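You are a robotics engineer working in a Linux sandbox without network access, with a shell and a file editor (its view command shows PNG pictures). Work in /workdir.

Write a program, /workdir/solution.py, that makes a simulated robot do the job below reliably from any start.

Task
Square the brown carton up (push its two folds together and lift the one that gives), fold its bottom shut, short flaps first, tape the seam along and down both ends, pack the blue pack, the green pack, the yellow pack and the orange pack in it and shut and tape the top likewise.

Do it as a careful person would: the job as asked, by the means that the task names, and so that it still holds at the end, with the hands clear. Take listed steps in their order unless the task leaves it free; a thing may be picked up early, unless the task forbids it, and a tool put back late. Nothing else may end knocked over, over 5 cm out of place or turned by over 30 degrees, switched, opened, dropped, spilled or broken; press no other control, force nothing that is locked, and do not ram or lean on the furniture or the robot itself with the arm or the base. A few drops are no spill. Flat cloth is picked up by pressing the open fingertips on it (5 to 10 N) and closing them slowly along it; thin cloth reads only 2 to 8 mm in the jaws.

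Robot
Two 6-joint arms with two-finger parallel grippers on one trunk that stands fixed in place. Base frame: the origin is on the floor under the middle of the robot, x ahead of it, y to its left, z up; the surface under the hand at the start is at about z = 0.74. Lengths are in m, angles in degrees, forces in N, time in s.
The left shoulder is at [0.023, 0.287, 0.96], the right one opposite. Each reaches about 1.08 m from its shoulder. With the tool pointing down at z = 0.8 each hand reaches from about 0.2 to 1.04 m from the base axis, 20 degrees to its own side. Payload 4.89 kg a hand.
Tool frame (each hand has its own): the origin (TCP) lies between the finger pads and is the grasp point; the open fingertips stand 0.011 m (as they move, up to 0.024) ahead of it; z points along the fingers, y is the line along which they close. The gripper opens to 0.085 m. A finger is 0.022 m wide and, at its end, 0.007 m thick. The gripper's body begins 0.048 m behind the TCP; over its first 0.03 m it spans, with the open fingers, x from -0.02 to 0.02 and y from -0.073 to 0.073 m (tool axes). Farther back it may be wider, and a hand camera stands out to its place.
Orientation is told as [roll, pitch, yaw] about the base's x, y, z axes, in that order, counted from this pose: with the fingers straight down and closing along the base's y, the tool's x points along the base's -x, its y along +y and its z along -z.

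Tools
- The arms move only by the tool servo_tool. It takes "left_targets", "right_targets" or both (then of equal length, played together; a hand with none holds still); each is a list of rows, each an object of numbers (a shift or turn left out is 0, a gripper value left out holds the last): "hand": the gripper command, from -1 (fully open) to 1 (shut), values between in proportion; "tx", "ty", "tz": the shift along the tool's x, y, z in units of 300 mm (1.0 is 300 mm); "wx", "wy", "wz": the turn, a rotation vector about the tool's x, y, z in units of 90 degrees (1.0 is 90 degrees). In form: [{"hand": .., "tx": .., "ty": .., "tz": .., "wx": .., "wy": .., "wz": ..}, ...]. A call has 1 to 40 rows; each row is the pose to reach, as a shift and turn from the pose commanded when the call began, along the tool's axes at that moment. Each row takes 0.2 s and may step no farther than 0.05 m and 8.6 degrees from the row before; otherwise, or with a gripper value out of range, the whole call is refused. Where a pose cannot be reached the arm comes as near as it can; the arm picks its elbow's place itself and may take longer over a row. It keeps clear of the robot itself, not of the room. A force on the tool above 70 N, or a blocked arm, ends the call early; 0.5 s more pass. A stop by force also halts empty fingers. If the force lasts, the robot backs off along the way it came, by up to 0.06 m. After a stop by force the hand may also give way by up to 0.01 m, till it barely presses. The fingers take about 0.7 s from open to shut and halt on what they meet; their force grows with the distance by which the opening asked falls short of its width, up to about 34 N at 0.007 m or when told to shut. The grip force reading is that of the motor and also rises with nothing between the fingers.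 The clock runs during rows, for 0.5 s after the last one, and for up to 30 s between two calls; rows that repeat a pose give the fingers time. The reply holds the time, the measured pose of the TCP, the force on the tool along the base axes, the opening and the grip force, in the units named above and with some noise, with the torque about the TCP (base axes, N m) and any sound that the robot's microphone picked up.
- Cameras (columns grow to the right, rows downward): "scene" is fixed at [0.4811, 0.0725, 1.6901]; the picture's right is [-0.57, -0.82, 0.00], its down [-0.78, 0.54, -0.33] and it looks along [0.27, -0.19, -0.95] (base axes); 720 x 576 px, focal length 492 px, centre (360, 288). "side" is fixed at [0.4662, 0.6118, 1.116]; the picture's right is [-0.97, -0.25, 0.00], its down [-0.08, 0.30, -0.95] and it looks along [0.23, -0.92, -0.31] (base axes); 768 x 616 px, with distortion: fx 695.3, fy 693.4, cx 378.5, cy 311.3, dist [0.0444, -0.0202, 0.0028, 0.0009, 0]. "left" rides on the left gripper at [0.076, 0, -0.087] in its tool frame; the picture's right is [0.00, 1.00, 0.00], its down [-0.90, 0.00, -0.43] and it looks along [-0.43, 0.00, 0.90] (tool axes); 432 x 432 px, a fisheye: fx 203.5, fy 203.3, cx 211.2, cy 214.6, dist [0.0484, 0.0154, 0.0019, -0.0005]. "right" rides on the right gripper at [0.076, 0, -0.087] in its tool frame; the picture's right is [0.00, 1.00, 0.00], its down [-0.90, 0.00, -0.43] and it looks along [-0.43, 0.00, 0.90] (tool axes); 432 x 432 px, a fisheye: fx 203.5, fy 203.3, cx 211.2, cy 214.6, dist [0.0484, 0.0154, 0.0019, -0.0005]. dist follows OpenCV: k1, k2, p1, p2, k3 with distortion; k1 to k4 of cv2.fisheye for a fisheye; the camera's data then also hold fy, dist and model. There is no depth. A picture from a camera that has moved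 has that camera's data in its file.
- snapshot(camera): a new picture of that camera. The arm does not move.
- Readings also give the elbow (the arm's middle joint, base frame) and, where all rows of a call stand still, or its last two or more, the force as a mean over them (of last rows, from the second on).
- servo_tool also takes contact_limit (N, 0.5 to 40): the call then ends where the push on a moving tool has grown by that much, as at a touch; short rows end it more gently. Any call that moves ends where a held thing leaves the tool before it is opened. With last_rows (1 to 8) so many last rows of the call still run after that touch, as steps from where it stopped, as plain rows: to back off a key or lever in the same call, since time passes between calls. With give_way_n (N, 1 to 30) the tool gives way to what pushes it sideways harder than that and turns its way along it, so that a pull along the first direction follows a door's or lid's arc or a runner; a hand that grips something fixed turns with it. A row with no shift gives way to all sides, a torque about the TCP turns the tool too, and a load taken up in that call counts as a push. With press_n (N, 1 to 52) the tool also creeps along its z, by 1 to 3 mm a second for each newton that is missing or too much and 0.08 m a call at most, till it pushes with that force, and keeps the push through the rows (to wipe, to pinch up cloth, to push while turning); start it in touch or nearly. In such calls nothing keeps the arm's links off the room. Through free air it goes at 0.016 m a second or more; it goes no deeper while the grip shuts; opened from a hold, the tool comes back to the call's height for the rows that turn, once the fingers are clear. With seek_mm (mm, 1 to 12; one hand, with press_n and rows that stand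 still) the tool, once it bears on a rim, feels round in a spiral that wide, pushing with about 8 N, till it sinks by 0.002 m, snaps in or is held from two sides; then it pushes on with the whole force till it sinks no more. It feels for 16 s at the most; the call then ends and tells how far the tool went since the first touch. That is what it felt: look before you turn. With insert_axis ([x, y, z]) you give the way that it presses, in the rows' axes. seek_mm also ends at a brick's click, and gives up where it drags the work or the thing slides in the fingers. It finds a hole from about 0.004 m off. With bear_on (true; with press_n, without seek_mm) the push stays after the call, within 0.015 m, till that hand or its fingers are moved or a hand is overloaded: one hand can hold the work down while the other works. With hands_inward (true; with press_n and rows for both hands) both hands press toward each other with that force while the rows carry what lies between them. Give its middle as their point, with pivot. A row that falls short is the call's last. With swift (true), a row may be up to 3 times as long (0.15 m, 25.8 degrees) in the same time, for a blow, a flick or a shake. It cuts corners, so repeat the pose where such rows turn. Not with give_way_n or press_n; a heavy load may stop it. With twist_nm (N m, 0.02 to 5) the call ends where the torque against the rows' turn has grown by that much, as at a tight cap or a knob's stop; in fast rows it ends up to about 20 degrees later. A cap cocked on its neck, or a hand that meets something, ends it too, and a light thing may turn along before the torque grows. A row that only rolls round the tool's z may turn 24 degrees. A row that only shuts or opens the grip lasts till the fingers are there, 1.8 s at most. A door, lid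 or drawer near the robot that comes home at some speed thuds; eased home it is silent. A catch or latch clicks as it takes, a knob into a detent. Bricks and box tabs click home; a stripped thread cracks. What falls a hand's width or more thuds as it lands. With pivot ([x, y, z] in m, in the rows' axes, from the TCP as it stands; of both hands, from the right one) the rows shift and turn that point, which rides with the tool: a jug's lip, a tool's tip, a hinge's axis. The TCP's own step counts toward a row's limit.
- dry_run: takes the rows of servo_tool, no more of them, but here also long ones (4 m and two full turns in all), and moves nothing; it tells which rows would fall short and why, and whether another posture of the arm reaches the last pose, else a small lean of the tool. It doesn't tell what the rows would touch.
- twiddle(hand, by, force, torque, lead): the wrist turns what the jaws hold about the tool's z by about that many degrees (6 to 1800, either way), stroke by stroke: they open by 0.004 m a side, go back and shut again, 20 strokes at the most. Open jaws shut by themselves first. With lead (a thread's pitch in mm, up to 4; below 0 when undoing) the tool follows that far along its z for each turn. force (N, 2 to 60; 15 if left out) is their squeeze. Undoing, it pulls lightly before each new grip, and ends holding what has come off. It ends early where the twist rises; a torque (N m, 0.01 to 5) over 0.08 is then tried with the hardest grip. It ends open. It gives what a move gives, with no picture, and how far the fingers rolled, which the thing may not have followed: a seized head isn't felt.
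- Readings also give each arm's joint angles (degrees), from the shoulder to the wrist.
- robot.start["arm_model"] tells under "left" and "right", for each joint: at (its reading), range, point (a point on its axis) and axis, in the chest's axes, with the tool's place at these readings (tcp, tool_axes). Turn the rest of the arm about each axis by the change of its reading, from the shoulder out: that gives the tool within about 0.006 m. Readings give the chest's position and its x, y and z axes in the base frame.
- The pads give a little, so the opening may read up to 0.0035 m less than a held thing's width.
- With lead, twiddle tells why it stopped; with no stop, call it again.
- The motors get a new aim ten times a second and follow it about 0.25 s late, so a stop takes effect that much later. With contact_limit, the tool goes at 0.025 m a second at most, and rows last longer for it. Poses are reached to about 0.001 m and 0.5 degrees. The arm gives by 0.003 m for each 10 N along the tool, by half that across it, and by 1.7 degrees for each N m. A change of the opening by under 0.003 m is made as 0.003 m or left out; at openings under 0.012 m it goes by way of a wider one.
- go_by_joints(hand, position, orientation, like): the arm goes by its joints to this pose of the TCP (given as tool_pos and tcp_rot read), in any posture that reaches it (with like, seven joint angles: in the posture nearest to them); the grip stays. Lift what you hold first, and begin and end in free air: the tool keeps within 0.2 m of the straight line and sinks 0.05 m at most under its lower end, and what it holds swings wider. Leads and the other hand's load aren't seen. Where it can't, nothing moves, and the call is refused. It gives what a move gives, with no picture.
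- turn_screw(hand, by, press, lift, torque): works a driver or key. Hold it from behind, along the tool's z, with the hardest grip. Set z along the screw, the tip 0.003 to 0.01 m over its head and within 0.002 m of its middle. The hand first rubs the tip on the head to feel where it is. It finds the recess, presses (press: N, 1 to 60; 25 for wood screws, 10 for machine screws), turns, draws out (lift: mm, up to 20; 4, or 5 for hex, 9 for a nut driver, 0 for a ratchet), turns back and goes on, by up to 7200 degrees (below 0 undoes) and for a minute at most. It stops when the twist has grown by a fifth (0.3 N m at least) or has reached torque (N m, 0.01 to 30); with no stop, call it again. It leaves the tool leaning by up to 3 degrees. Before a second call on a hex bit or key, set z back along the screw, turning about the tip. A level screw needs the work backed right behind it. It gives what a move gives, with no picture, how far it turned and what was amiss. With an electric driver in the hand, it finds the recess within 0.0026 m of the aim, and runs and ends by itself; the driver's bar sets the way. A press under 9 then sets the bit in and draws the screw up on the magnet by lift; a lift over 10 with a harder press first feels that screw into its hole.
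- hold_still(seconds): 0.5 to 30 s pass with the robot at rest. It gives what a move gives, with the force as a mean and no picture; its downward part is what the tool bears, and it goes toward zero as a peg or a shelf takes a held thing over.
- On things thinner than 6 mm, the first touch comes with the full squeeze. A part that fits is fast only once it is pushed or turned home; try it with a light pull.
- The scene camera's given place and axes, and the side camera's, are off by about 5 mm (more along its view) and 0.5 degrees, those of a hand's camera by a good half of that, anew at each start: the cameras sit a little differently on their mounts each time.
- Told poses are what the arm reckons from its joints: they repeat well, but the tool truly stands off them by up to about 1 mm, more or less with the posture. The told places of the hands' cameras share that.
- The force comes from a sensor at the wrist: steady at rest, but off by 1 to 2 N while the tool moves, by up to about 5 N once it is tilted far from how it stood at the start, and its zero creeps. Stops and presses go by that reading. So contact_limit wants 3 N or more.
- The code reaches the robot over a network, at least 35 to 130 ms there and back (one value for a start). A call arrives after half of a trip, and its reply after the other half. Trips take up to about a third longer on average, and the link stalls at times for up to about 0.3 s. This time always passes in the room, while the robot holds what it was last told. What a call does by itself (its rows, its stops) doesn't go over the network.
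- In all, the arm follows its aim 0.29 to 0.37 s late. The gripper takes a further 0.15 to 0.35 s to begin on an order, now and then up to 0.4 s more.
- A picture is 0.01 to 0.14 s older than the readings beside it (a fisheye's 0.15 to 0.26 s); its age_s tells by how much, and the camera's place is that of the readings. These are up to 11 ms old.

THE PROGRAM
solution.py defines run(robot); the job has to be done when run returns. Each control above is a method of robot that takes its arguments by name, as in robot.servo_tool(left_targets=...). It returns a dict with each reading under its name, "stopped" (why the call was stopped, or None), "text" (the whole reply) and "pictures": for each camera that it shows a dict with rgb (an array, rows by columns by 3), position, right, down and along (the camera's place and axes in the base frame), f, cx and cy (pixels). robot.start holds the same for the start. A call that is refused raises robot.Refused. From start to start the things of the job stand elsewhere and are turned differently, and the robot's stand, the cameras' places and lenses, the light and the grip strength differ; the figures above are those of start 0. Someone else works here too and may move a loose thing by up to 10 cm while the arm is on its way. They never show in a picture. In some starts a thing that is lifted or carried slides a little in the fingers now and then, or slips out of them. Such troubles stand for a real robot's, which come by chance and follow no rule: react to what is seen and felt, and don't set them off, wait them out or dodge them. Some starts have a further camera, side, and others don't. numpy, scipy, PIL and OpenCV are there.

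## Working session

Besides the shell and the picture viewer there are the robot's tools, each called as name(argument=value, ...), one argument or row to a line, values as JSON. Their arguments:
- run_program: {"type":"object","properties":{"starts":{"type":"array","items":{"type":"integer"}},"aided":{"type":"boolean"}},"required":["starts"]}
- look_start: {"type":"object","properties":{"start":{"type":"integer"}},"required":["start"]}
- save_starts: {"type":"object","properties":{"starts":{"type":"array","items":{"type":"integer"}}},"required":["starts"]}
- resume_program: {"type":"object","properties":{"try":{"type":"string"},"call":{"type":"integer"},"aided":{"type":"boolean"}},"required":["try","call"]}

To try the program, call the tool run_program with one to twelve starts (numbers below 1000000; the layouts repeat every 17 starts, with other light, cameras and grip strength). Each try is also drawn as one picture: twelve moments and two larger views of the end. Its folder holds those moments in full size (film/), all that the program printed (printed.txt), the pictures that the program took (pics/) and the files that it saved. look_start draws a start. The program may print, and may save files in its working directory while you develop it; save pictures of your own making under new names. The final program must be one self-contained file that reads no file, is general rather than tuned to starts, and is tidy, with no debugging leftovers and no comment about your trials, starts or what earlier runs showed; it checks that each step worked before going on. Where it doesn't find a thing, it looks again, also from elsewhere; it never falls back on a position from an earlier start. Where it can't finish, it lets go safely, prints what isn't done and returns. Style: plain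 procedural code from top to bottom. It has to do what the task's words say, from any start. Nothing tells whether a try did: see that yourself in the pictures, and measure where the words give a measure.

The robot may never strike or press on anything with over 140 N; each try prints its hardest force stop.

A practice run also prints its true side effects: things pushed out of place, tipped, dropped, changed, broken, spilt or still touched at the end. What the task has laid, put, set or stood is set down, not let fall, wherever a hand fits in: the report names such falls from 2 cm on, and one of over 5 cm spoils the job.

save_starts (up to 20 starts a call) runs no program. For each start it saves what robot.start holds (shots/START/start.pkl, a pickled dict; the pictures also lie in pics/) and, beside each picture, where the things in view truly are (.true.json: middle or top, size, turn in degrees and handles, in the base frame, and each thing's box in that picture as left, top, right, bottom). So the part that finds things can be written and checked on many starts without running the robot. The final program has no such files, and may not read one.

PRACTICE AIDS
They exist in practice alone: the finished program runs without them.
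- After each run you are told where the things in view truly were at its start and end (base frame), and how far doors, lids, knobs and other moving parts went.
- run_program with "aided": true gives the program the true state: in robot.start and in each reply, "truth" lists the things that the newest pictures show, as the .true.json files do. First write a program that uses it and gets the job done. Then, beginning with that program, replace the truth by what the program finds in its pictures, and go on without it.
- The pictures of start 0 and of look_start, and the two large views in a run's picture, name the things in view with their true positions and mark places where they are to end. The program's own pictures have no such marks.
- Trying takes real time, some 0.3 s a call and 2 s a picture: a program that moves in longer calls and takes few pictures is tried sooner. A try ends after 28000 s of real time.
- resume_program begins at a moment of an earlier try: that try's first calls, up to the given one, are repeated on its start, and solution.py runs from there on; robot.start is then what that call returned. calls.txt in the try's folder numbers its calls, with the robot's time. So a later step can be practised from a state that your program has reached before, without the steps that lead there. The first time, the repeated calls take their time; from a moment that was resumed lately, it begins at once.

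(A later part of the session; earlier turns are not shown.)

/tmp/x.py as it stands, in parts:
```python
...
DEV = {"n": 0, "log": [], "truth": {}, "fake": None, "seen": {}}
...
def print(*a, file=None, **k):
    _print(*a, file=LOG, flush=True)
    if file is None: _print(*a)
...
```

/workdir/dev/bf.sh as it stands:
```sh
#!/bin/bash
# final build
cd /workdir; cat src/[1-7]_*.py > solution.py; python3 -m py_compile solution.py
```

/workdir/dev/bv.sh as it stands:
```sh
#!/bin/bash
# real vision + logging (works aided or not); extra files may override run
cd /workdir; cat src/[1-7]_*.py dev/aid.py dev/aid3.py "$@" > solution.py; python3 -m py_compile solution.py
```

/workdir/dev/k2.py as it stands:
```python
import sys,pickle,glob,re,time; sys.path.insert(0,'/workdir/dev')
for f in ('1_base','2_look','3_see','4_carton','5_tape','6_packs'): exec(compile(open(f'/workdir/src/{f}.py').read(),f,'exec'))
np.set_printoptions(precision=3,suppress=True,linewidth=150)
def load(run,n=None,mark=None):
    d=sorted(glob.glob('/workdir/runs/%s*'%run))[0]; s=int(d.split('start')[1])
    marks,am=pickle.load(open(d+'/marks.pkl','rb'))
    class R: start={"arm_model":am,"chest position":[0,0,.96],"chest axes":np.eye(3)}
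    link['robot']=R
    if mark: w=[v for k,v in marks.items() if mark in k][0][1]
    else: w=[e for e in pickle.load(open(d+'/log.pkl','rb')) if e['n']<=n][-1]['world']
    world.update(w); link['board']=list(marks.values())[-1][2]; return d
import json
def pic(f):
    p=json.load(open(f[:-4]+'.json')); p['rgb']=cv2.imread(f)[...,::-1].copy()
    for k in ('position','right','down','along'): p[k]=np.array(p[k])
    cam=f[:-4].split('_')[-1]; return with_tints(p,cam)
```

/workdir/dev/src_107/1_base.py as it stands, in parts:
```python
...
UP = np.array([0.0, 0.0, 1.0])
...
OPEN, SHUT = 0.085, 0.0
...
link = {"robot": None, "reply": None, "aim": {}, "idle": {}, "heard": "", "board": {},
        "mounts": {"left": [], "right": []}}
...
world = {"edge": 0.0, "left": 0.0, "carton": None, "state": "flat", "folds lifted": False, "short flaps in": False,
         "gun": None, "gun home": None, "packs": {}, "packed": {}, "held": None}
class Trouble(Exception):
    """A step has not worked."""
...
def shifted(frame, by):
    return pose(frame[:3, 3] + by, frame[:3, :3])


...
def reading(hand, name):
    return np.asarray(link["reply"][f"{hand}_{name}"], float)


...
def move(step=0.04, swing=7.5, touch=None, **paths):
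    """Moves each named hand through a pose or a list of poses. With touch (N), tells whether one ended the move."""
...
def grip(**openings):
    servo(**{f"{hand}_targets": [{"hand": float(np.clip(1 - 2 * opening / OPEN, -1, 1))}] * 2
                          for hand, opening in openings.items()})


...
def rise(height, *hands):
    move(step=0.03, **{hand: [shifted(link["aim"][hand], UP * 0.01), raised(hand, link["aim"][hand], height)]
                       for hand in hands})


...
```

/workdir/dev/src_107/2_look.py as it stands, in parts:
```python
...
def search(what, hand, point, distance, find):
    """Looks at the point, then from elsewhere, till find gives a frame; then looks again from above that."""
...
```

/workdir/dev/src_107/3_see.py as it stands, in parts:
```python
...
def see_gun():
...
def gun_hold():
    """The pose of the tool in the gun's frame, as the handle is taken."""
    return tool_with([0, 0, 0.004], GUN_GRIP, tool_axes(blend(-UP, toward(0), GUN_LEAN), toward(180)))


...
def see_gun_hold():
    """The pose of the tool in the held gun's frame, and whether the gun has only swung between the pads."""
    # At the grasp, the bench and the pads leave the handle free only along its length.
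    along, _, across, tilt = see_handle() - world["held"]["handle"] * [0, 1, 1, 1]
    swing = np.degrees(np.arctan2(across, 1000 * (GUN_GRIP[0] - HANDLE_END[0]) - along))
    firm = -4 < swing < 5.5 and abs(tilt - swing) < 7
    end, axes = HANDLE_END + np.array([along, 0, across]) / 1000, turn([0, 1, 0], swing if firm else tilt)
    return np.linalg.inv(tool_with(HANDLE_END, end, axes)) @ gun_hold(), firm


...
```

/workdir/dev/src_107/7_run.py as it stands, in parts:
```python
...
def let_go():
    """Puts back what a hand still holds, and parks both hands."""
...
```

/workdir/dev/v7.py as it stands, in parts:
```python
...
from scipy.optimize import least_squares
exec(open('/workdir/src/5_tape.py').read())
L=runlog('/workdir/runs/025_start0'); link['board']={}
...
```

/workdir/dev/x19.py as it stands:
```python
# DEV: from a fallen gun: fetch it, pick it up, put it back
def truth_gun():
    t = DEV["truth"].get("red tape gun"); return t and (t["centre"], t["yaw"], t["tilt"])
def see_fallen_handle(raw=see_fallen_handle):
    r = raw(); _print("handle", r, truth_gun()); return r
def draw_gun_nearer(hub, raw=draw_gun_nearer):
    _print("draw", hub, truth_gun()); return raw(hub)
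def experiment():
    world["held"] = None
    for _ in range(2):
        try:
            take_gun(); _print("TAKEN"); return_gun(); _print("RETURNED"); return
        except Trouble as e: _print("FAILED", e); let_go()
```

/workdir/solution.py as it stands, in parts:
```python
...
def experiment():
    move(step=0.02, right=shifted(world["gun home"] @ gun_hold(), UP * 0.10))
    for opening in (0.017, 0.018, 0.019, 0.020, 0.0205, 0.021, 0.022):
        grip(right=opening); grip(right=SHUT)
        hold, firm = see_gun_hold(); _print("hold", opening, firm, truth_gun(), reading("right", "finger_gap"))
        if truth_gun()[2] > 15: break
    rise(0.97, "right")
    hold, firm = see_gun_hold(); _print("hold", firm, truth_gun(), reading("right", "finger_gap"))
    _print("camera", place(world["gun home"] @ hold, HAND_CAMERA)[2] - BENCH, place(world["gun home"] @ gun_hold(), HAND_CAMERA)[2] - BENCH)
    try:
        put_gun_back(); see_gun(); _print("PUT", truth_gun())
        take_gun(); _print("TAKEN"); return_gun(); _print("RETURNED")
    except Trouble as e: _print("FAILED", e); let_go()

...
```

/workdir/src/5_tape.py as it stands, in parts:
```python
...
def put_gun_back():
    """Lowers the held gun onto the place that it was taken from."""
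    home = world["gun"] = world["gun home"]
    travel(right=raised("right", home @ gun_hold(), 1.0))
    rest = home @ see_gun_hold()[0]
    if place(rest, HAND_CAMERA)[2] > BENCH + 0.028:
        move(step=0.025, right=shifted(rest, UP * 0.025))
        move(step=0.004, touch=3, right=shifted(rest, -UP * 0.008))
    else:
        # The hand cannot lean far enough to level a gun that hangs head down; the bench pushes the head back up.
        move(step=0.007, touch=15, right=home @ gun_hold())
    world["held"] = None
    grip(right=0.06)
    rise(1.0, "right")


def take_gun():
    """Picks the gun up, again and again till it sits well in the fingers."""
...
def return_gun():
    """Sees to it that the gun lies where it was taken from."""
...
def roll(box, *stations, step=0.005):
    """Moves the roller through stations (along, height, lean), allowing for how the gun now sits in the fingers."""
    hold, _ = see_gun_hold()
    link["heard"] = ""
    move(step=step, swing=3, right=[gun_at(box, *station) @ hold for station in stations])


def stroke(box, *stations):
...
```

```bash
cd /workdir && cat src/7_run.py; grep -h ">> .* handle" runs/0[4-9]*/moves.txt runs/1*/moves.txt 2>/dev/null | python3 -c "
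import sys,re,numpy as np
R=[]
for l in sys.stdin:
    m=re.search(r'handle \[(.*?)\] \(array\(\[(.*?)\]\), (\d+)\)',l)
    if m:
        a=np.array(m[1].split(),float)
        if len(a)==4: R.append([*a,int(m[3])])
R=np.array(R); print(len(R))
sw=np.degrees(np.arctan2(R[:,2],91.5-R[:,0])); firm=(sw>-4)&(sw<5.5)&(abs(R[:,3]-sw)<7)
print(firm.mean()); np.set_printoptions(suppress=True,linewidth=150); print(np.c_[R,sw][~firm].round(1)[:70])
"
```

```text
# ---------------------------------------------------------------- the job

def withdraw(hand):
    """Backs a hand away from whatever it touches, and up."""
    here = link["aim"][hand] = tool_pose(hand)
    if here[2, 3] < 1.05:
        back = shifted(here, UP * 0.01 - here[:3, 2] * 0.025)
        if not reaches(hand, back):
            back = shifted(back, unit(shoulder(hand) - here[:3, 3]) * 0.025)
        move(step=0.015, **{hand: back})
        move(step=0.02, **{hand: raised(hand, back, 1.05)})


def let_go():
    """Puts back what a hand still holds, and parks both hands."""
    if world["held"] and "handle" in world["held"]:
        move(step=0.01, right=raised("right", tool_pose("right"), min(tool_pose("right")[2, 3] + 0.12, 1.25)))
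        withdraw("left")
        park("left")
        put_gun_back()
    withdraw("left")
    withdraw("right")
    if world["held"]:
        set_down(world["held"]["from"], 0.09)
    park(*HANDS)


def attempt(title, step, *arguments):
    """Does a step, again after letting go if it has not worked; tells whether it is done."""
    for tries in range(6):
        try:
            if tries:
                let_go()
            step(*arguments)
            return True
        except Trouble as trouble:
            print(f"Trying to {title}: {trouble}.")
    return False


def shut_and_tape(before, after):
    """Folds the upper flaps and tapes them; before and after are the carton's states."""
    fold_flaps(set_for_work(after if world["short flaps in"] else before))
    box = see_carton(after)
    take_gun()
    lay_strip(box)
    rise(box[2, 3] + 0.16, "left")
    park("left")
    attempt("put the tape gun back", return_gun)
    check_tape(see_carton(after))
    world["short flaps in"] = False


def run(robot):
    link.update(robot=robot, reply=robot.start)
    steps = [("draw the hands back", let_go),
             ("find the things on the bench", survey),
             ("square the carton up", square_up),
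             ("stand it bottom up", roll_over, "tube", "standing"),
             ("shut and tape its bottom", shut_and_tape, "standing", "bottom up"),
             ("lay it on its side", roll_over, "bottom up", "on its side"),
             ("stand it upright", roll_over, "on its side", "upright"),
             ("set it ready for packing", set_for_work, "upright"),
             *[(f"pack the {name} pack", pack_one, name) for name in PACKS],
             ("shut and tape its top", shut_and_tape, "upright", "closed")]
    tidying = [("let go", let_go), ("put the tape gun back", return_gun), ("take the hands clear", let_go)]
    while steps and attempt(*steps[0]):
        steps.pop(0)
    undone = [title for title, *_ in steps] + [title for title, step in tidying if not attempt(title, step)]
    print(f"Not done: {'; '.join(undone)}." if undone else "The carton is packed, shut and taped.")
1705
0.9759530791788856
[[ -4.    1.2  10.5   4.3   4.    6.3]
 [  0.3  -0.4  10.3   5.3  98.    6.4]
 [  0.2  -0.3  10.3   5.1  92.    6.4]
 [  0.2  -0.3  10.2   4.8  93.    6.4]
 [  0.2  -0.4  10.2   4.6  92.    6.4]
 [ -0.   -0.3  10.    4.   92.    6.2]
 [ -0.1  -0.3  10.    4.2  92.    6.2]
 [ -0.2  -0.3  10.2   5.1  92.    6.3]
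 [ -0.2  -0.4   9.8   3.6  92.    6.1]
 [ -0.2  -0.4   9.8   3.4  91.    6.1]
 [ -0.5  -0.4   9.9   2.6  91.    6.1]
 [ -0.6  -0.4   9.9   1.9  91.    6.1]
 [  0.2   0.4   9.6   2.4  91.    6. ]
 [  0.    0.6   9.5   2.1  91.    5.9]
 [ -0.1   0.6   9.8   2.8  91.    6.1]
 [  0.    0.6   9.5   2.5  91.    5.9]
 [ -0.3   0.5   9.7   2.5  92.    6. ]
 [ -0.1   0.5   9.5   3.1  92.    5.9]
 [  0.6   0.5  10.    4.9   7.    6.3]
 [  5.6  -1.   17.7  16.8  24.   11.6]
 [  5.7  -1.   17.7  16.8  24.   11.7]
 [  1.1   1.   -6.1   3.2  90.   -3.9]
 [  2.1   7.   -6.5   3.6  91.   -4.2]
 [  2.2   7.7  -6.1   6.1  92.   -3.9]
 [  2.1   7.6  -6.1   6.6  92.   -3.9]
 [  2.    7.5  -6.2   5.9  91.   -4. ]
 [ -1.9  -1.3   9.5   3.9   5.    5.8]
 [ -0.8  -1.5   9.7   2.7   6.    6. ]
 [ 11.9  -4.   13.2 -26.2  35.    9.4]
 [  5.6  -3.4  14.1   1.9  35.    9.3]
 [  1.3  -1.1  -9.    0.2   5.   -5.7]
 [  1.   -1.   -9.    0.7   5.   -5.7]
 [  1.5  -0.9  -8.9   3.2   5.   -5.6]
 [  9.1  -1.4  18.4  13.3  24.   12.6]
 [  8.9  -1.4  11.7 -26.4  24.    8.1]
 [  9.7  -2.   11.7 -22.2  32.    8.1]
 [ 11.   -1.7  12.  -25.5  32.    8.5]
 [ -5.3   5.7  -1.9  40.9  23.   -1.1]
 [  3.   -0.9  14.8  13.1  17.    9.5]
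 [  3.   -0.8  14.7  12.6  17.    9.4]
 [  2.9  -0.8  14.7  13.3  17.    9.4]]
```

```bash
cd /workdir && python3 - <<'E'
p='src/5_tape.py'; s=open(p).read()
old=s[s.index('    rest = home @ see_gun_hold()[0]\n'):s.index('    world["held"] = None\n    grip(right=0.06)\n    rise(1.0, "right")\n\n\ndef take_gun')]
new='''    hold, firm = see_gun_hold()
    if firm:
        move(step=0.025, right=shifted(home @ hold, UP * 0.025))
        move(step=0.004, touch=3, right=shifted(home @ hold, -UP * 0.008))
    else:  # the bench pushes a gun that hangs askew level again
        move(step=0.007, touch=22, right=shifted(home @ gun_hold(), -UP * 0.008))
'''
s=s.replace(old,new)
old='''    hold, _ = see_gun_hold()
    link["heard"] = ""
'''
new='''    hold, _ = see_gun_hold()
    if hold is None:
        raise Trouble("the tape gun has swung aside in the fingers")
    link["heard"] = ""
'''
assert old in s; s=s.replace(old,new); open(p,'w').write(s)
p='src/3_see.py'; s=open(p).read()
old='''    """The pose of the tool in the held gun's frame, and whether the gun has only swung between the pads."""
'''
new='''    """The tool's pose in the held gun's frame (None if it hangs far askew), and whether it sits firmly."""
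'''
assert old in s; s=s.replace(old,new)
old='''    firm = -4 < swing < 5.5 and abs(tilt - swing) < 7
'''
new='''    if abs(swing) > 7.5 or abs(tilt - swing) > 20:
        return None, False
    firm = -4 < swing < 5.5 and abs(tilt - swing) < 7
'''
assert old in s; s=s.replace(old,new); open(p,'w').write(s)
E
grep -n "see_gun_hold" src/*.py dev/aid*.py
cat > dev/x20.py <<'E'
# DEV: gun held; make it hang head down, then put it back
def truth_gun():
    t = DEV["truth"].get("red tape gun"); return t and (t["centre"], t["yaw"], t["tilt"])
def experiment():
    move(step=0.02, right=shifted(world["gun home"] @ gun_hold(), UP * 0.16))
    for opening in (0.020, 0.020, 0.020, 0.0205, 0.0205, 0.021):
        grip(right=opening); grip(right=SHUT)
        hold, firm = see_gun_hold(); _print("hold", opening, firm, truth_gun(), reading("right", "finger_gap"))
        if truth_gun()[2] > 24: break
    rise(0.97, "right")
    try:
        put_gun_back(); see_gun(); _print("PUT", truth_gun())
        take_gun(); _print("TAKEN"); return_gun(); _print("RETURNED")
    except Trouble as e: _print("FAILED", e); let_go()
E
bash dev/bv.sh dev/x20.py && python3 dev/res2.py 111_start146 533
```

```text
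src/3_see.py:210:def see_gun_hold():
src/5_tape.py:124:    return see_gun_hold()[1]
src/5_tape.py:131:    hold, firm = see_gun_hold()
src/5_tape.py:186:    hold, _ = see_gun_hold()
dev/aid2.py:26:def see_gun_hold():
```

resume_program(
  try="111_start146",
  call=535,
  aided=true,
)

```text
start 146: the program ran to its end; ended at 1193 s after 49 calls; force stops 0; side effects: none; picture: runs/114_start146/film.png
truly, at the start (base frame, m): brown carton middle [0.827, -0.314, 0.742], turned -66.0 degrees; blue pack middle [0.8, -0.103, 0.757], turned -9.0 degrees; brown carton inside top [0.788, -0.331, 0.818], turned -66.0 degrees; green pack middle [0.933, -0.106, 0.755], turned -156.0 degrees; yellow pack middle [0.885, 0.009, 0.753], turned 160.0 degrees; orange pack middle [0.776, -0.011, 0.754], turned 52.0 degrees; brown carton left bottom flap middle [0.739, -0.32, 0.748], turned to 0.0 degrees (shut 90.0, open 0.0); brown carton front bottom flap middle [0.748, -0.349, 0.742], turned to 0.0 degrees (shut 90.0, open 0.0); brown carton back bottom flap middle [0.808, -0.486, 0.751], turned to 0.0 degrees (shut 90.0, open 0.0)
truly, at the end (base frame, m): brown carton middle [0.855, -0.244, 0.79], turned -49.0 degrees; green pack middle [0.832, -0.334, 0.762], turned 133.0 degrees; yellow pack middle [0.831, -0.331, 0.79], turned 132.0 degrees; orange pack middle [0.765, -0.26, 0.795], turned 132.0 degrees; red tape gun middle [0.931, -0.642, 0.769], turned -4.0 degrees; yellow plug middle [0.958, -0.835, 0.747], turned -89.0 degrees; brown carton right wall middle [0.869, -0.377, 0.79], turned to 88.1 degrees (shut 90.0, open 0.0); yellow plug middle [0.962, -0.885, 0.747], turned -90.0 degrees; yellow lead middle [0.836, -0.861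, 0.743]; brown carton right top flap middle [0.843, -0.349, 0.835], turned to 88.5 degrees (shut 90.0, open 0.0); yellow plug middle [0.962, -0.935, 0.746], turned -90.0 degrees; brown carton back top flap middle [0.765, -0.329, 0.861], turned to 52.5 degrees (shut 90.0, open 0.0); brown carton right bottom flap middle [0.843, -0.349, 0.745], turned to 89.7 degrees (shut 90.0, open 0.0); black cable reel middle [1.231, -0.82, 0.775], turned 0.0 degrees; brown carton back wall middle [0.743, -0.349, 0.79], turned to 91.9 degrees (shut 90.0, open 0.0); yellow lead middle [0.838, -0.96, 0.743]
truly, parts that move: brown carton left bottom flap turns from 90 (shut) to 0 (open) degrees: 0 at the start, 0 to 0 on the way, 0 at the end; brown carton front bottom flap turns from 90 (shut) to 0 (open) degrees: 0 at the start, 0 to 90 on the way, 90 at the end; brown carton back bottom flap turns from 90 (shut) to 0 (open) degrees: 0 at the start, 0 to 90 on the way, 90 at the end; brown carton right wall turns from 90 (shut) to 0 (open) degrees: 88.1 at the start, 88.1 to 88.1 on the way, 88.1 at the end; brown carton right top flap turns from 90 (shut) to 0 (open) degrees: 88.5 at the start, 88.5 to 88.5 on the way, 88.5 at the end; brown carton back top flap turns from 90 (shut) to 0 (open) degrees: 52.5 at the start, 52.5 to 52.5 on the way, 52.5 at the end; brown carton back wall turns from 90 (shut) to 0 (open) degrees: 91.9 at the start, 91.9 to 91.9 on the way, 91.9 at the end; brown carton right bottom flap turns from 90 (shut) to 0 (open) degrees: 89.7 at the start, 89.7 to 89.7 on the way, 89.7 at the end
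hold 0.02 False ([0.927, -0.642, 0.9], -4.0, 17) 0.0219
hold 0.02 False ([0.926, -0.642, 0.899], -4.0, 17) 0.0219
hold 0.02 False ([0.926, -0.642, 0.898], -4.0, 18) 0.0219
hold 0.0205 False ([0.918, -0.642, 0.877], -5.0, 29) 0.0219
PUT ([0.931, -0.643, 0.769], -5.0, 0)
TAKEN
RETURNED
```

```bash
cd /workdir && sed -e 's/| l \[[^r]*r \[/| [/' runs/114_start146/moves.txt | cut -c1-220 | head -32
```

```text
534 t1123  | [0.8539, -0.6555, 0.9701] F[-0.6, -1.6, -3.6] g0.0219 
535 t1124 experiment:1818 | [0.8636, -0.6549, 0.9316] F[-0.2, -0.7, -4.1] g0.0219 
536 t1126 grip:307 experiment:1820 | [0.8632, -0.655, 0.9317] F[0.7, -0.6, -3.6] g0.0219 
537 t1127 grip:307 experiment:1820 | [0.8635, -0.6552, 0.9315] F[0.2, -0.9, -3.8] g0.0219 
   >> 538 handle [ 3.  -0.9 14.8 13.9] (array([ -2.6,   1.6, -29.1]), 17) roller [460. -99.  71.]
539 t1128 grip:307 experiment:1820 | [0.8638, -0.6552, 0.9312] F[0.1, -1.4, -3.7] g0.0219 
540 t1130 grip:307 experiment:1820 | [0.8634, -0.655, 0.9315] F[-0.3, -1.6, -4.3] g0.0219 
   >> 541 handle [ 3.2 -0.9 15.3 15.1] (array([ -3.4,   1.3, -29.9]), 17) roller [ 459. -100.   69.]
542 t1131 grip:307 experiment:1820 | [0.8635, -0.6552, 0.9312] F[-0.9, -0.8, -3.7] g0.0219 
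543 t1133 grip:307 experiment:1820 | [0.8638, -0.6552, 0.9319] F[-0.7, -1.6, -4.1] g0.0219 
   >> 544 handle [ 3.3 -0.8 15.5 14.5] (array([ -3.7,   1.6, -31.1]), 18) roller [ 459. -100.   67.]
545 t1135 grip:307 experiment:1820 | [0.8636, -0.6554, 0.9313] F[-0.4, -1.9, -4.9] g0.0231 
546 t1136 grip:307 experiment:1820 | [0.8635, -0.6553, 0.9316] F[-0.3, -1.2, -4.3] g0.0219 
   >> 547 handle [ 7.1 -0.1 20.5 17.2] (array([-11.6,   1. , -52. ]), 29) roller [ 447. -112.   24.]
548 t1138 rise:342 experiment:1823 | [0.8628, -0.6549, 0.9701] F[0.2, -0.6, -3.5] g0.0219 
549 t1138 travel:330 put_gun_back:1334 experiment:1825 | [0.864, -0.6555, 0.9998] F[-1.0, -1.7, -5.2] g0.0219 
   >> 550 handle [ 7.  -0.  20.6 17.6] (array([-12. ,   1.4, -52. ]), 29) roller [ 447. -112.   92.]
551 t1148 put_gun_back:1340 experiment:1825 | [0.8636, -0.6556, 0.7985] F[0.4, -0.7, 1.7] g0.0219 stopped in row 32 (right hand): the force on the tool changed by as much as was asked; the
552 t1150 grip:307 put_gun_back:1342 experiment:1825 | [0.8636, -0.6558, 0.7976] F[-0.1, -1.0, 0.6] g0.0609 
553 t1152 rise:342 put_gun_back:1343 experiment:1825 | [0.8635, -0.6549, 0.9994] F[0.1, -1.5, 0.3] g0.0609 
554 t1155 travel:330 look_at:482 search:491 | [0.9373, -0.6452, 0.9865] F[-1.0, 0.2, 0.7] g0.0609 
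   >> 555 gun (array([ 0.9263, -0.6439]), -4) -4.7 -0.9 h1.3
556 t1157 travel:330 look_at:482 see_fallen_handle:729 | [0.9996, -0.5277, 1.0015] F[-0.8, -0.2, -0.5] g0.0609 
558 t1158 travel:330 look_at:482 see_fallen_handle:729 | [0.9577, -0.7052, 0.9876] F[-0.9, -1.1, -0.1] g0.0609 
560 t1160 travel:330 look_at:482 see_fallen_handle:729 | [0.8594, -0.7072, 1.0036] F[-1.9, -0.6, 0.8] g0.0609 
562 t1163 travel:330 look_at:482 see_fallen_handle:729 | [0.8602, -0.5189, 1.0029] F[-1.7, -0.8, 0.9] g0.0609 
564 t1165 travel:330 look_at:482 search:491 | [0.9341, -0.6462, 0.9863] F[-0.5, -1.1, 0.3] g0.0609 
   >> 565 gun (array([ 0.9279, -0.6441]), -4) -3.1 -1.1 h1.4
566 t1167 grip:307 close_on_handle:1209 lift_gun:1317 | [0.934, -0.6461, 0.9862] F[-0.8, -0.8, 0.3] g0.0657 
567 t1169 travel:330 come_down:337 close_on_handle:1210 | [0.8623, -0.6561, 1.0004] F[-0.2, -1.2, 0.2] g0.0657 
568 t1171 come_down:338 close_on_handle:1210 lift_gun:1317 | [0.8636, -0.6556, 0.8323] F[-0.1, -0.8, 0.6] g0.0657 
569 t1174 close_on_handle:1211 lift_gun:1317 take_gun:1355 | [0.8636, -0.6558, 0.7723] F[-0.4, -0.9, -0.5] g0.0657 
```

```bash
cd /workdir; bash dev/bv.sh dev/x19.py && python3 dev/res3.py 107_start222
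```

```text
0.6540000000000002 [ 0.866 -0.529  0.769] 2.3847165744050725
```

resume_program(
  try="107_start222",
  call=121,
  aided=true,
)

```text
start 222: the program ran to its end; ended at 395 s after 61 calls; force stops 0; side effects: none; picture: runs/115_start222/film.png
truly, at the start (base frame, m): brown carton middle [0.769, -0.147, 0.742], turned -72.0 degrees; blue pack middle [0.76, 0.042, 0.757], turned -166.0 degrees; brown carton inside top [0.729, -0.16, 0.818], turned -72.0 degrees; green pack middle [0.863, 0.034, 0.755], turned 162.0 degrees; yellow pack middle [0.898, 0.149, 0.753], turned 161.0 degrees; orange pack middle [0.761, 0.16, 0.754], turned 49.0 degrees; brown carton back bottom flap middle [0.735, -0.316, 0.751], turned to 0.0 degrees (shut 90.0, open 0.0); brown carton right bottom flap middle [0.748, -0.343, 0.744], turned to -0.0 degrees (shut 90.0, open 0.0); brown carton front bottom flap middle [0.687, -0.174, 0.742], turned to 0.0 degrees (shut 90.0, open 0.0); brown carton left bottom flap middle [0.681, -0.144, 0.748], turned to 0.0 degrees (shut 90.0, open 0.0); brown carton back wall middle [0.816, -0.289, 0.751], turned to 178.0 degrees (shut 90.0, open 0.0); brown carton right wall middle [0.826, -0.318, 0.744], turned to 2.0 degrees (shut 90.0, open 0.0); brown carton left wall middle [0.76, -0.118, 0.748], turned to 2.0 degrees (shut 90.0, open 0.0); brown carton back top flap middle [0.898, -0.262, 0.751], turned to 0.0 degrees (shut 90.0, open 0.0); brown carton right top flap middle [0.904, -0.291, 0.744], turned to -0.0 degrees (shut 90.0, open 0.0)
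truly, at the end (base frame, m): brown carton middle [0.701, -0.214, 0.864], turned -45.0 degrees; blue pack middle [0.76, 0.042, 0.757], turned -166.0 degrees; brown carton inside top [0.755, -0.159, 0.906], turned -45.0 degrees; green pack middle [0.863, 0.034, 0.755], turned 162.0 degrees; yellow pack middle [0.898, 0.149, 0.753], turned 161.0 degrees; orange pack middle [0.761, 0.16, 0.754], turned 49.0 degrees; red tape gun middle [0.869, -0.529, 0.769], turned 2.0 degrees; yellow plug middle [0.912, -0.735, 0.746], turned -90.0 degrees; brown carton right wall middle [0.833, -0.237, 0.864], turned to 87.7 degrees (shut 90.0, open 0.0); yellow plug middle [0.912, -0.785, 0.746], turned -90.0 degrees; brown carton right bottom flap middle [0.807, -0.209, 0.909], turned to 88.7 degrees (shut 90.0, open 0.0); yellow lead middle [0.788, -0.76, 0.743]; brown carton right top flap middle [0.832, -0.236, 0.782], turned to 1.4 degrees (shut 90.0, open 0.0); yellow plug middle [0.912, -0.835, 0.746], turned -90.0 degrees; black cable reel middle [1.181, -0.72, 0.775], turned 0.0 degrees; brown carton front bottom flap middle [0.723, -0.192, 0.935], turned to 52.7 degrees (shut 90.0, open 0.0)
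truly, parts that move: brown carton back bottom flap turns from 90 (shut) to 0 (open) degrees: 0 at the start, 0 to 52.6 on the way, 52.6 at the end; brown carton right bottom flap turns from 90 (shut) to 0 (open) degrees: -0 at the start, -0 to 88.7 on the way, 88.7 at the end; brown carton front bottom flap turns from 90 (shut) to 0 (open) degrees: 0 at the start, 0 to 52.7 on the way, 52.7 at the end; brown carton left bottom flap turns from 90 (shut) to 0 (open) degrees: 0 at the start, 0 to 88.7 on the way, 88.7 at the end; brown carton back wall turns from 90 (shut) to 0 (open) degrees: 178 at the start, 92.3 to 178 on the way, 92.3 at the end; brown carton right wall turns from 90 (shut) to 0 (open) degrees: 2 at the start, 2 to 87.7 on the way, 87.7 at the end; brown carton left wall turns from 90 (shut) to 0 (open) degrees: 2 at the start, 2 to 87.7 on the way, 87.7 at the end; brown carton back top flap turns from 90 (shut) to 0 (open) degrees: 0 at the start, 0 to 1.2 on the way, 1.2 at the end
handle (array([ 1.125 , -0.5756,  0.7796]), array([-0.501 ,  0.8564, -0.1246]), False) ([1.074, -0.506, 0.769], 122.0, 0)
draw [ 1.0425 -0.4803  0.769 ] ([1.074, -0.506, 0.769], 122.0, 0)
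handle (array([ 1.0756, -0.5691,  0.7746]), array([-0.4973,  0.8586, -0.1247]), False) ([1.02, -0.498, 0.769], 120.0, 0)
TAKEN
RETURNED
```

```bash
cd /workdir && bash dev/bf.sh && awk 'length>120' solution.py; wc -l solution.py; python3 -m pyflakes solution.py 2>&1 | head; python3 -c "import ast;ast.parse(open('solution.py').read())"; grep -n "DEV\|truth\|pickle\|open(" solution.py; cp solution.py dev/final_116.py; rm -rf dev/src_116; cp -r src dev/src_116; diff dev/final_107.py solution.py | head -150
```

```text
1725 solution.py
python3.13: No module named pyflakes
775c775
<     """The pose of the tool in the held gun's frame, and whether the gun has only swung between the pads."""
---
>     """The tool's pose in the held gun's frame (None if it hangs far askew), and whether it sits firmly."""
778a779,780
>     if abs(swing) > 7.5 or abs(tilt - swing) > 20:
>         return None, False
1247,1253c1249,1251
< def fetch_gun():
<     """Drags a fallen gun back by its handle if it lies far from its place, and onto its edge if it is upside down."""
<     goal = world["gun home"] @ pose(HANDLE_END + [0.055, 0, 0.003], tool_axes(-UP, toward(180)))
<     middle, along, upside_down = see_fallen_handle() or (goal[:3, 3], None, False)
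<     if np.linalg.norm(middle - goal[:3, 3]) < 0.12 and not upside_down:
<         return
<     outward = unit((middle - shoulder("right")) * [1, 1, 0])
---
> def draw_gun_nearer(hub):
>     """Presses the shut fingertips on the roll of a fallen gun, and slides the gun toward the robot with them."""
>     outward = unit((hub - shoulder("right")) * [1, 1, 0])
1256c1254,1275
<         grasp = pose(middle, tool_axes(blend(-UP, outward, slant[0]), turn(UP, slant[1]) @ -along))
---
>         axes = tool_axes(blend(-UP, outward, slant[0]), turn(UP, 20) @ outward)
>         top = np.array([*(hub - outward * slant[1])[:2], BENCH + 2 * GUN_HEIGHT])
>         return [touching(top + UP * above, UP, axes, SHUT) for above in (0.07, -0.012)]
> 
>     # The fingertips come down short of the hub's middle, where they would slide off its boss.
>     slants = [(lean, short) for short in (0.02, 0.035) for lean in range(30, 70, 10)]
>     hover, low = path(least_lean("right", path, slants))
>     grip(right=SHUT)
>     come_down(1.0, right=hover)
>     tare("right")
>     if move(step=0.005, touch=4, right=low):
>         for _ in range(5):
>             bear("right", 12, deepest=0.008)
>             move(step=0.005, right=shifted(link["aim"]["right"], -outward * 0.022))
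>     rise(1.0, "right")
> 
> 
> def fetching_path(middle, along, goal):
>     """The poses in which the hand takes a fallen gun's handle and drags it to above the goal; None out of reach."""
>     outward = unit((middle - shoulder("right")) * [1, 1, 0])
>     for lean, twist in [(lean, twist) for twist in (0, 12, -12, 24, -24) for lean in range(5, 55, 10)]:
>         grasp = pose(middle, tool_axes(blend(-UP, outward, lean), turn(UP, twist) @ -along))
1258c1277,1281
<         return [shifted(grasp, -grasp[:3, 2] * 0.1), grasp, drawn, between(drawn, over, 0.5), over]
---
>         path = [shifted(grasp, -grasp[:3, 2] * 0.1), grasp, drawn, between(drawn, over, 0.5), over]
>         if reaches("right", *path):
>             return path
>     return None
> 
1260,1261c1283,1298
<     slants = [(lean, twist) for twist in (0, 12, -12, 24, -24) for lean in range(5, 55, 10)]
<     hover, grasp, *way = path(least_lean("right", path, slants))
---
> def fetch_gun():
>     """Drags a fallen gun back by its handle if it lies far from its place, and onto its edge if it is upside down."""
>     goal = world["gun home"] @ pose(HANDLE_END + [0.055, 0, 0.003], tool_axes(-UP, toward(180)))
>     for _ in range(3):
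>         middle, along, upside_down = see_fallen_handle() or (goal[:3, 3], None, False)
>         if np.linalg.norm(middle - goal[:3, 3]) < 0.12 and not upside_down:
>             return
>         path = fetching_path(middle, along, goal)
>         if path:
>             break
>         hub = middle + along * (HUB[0] - HANDLE_END[0] - HANDLE_SIZE[0] / 2)
>         flat = find_gun(look_at("right", hub, 0.3))
>         draw_gun_nearer(hub if flat is None else place(flat, HUB))
>     else:
>         raise Trouble("the fallen tape gun's handle is out of reach")
>     hover, grasp, *way = path
1298,1300c1335,1340
<     rest = home @ see_gun_hold()[0]
<     move(step=0.025, right=shifted(rest, UP * 0.025))
<     move(step=0.004, touch=3, right=shifted(rest, -UP * 0.008))
---
>     hold, firm = see_gun_hold()
>     if firm:
>         move(step=0.025, right=shifted(home @ hold, UP * 0.025))
>         move(step=0.004, touch=3, right=shifted(home @ hold, -UP * 0.008))
>     else:  # the bench pushes a gun that hangs askew level again
>         move(step=0.007, touch=22, right=shifted(home @ gun_hold(), -UP * 0.008))
1350a1391,1392
>     if hold is None:
>         raise Trouble("the tape gun has swung aside in the fingers")
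```

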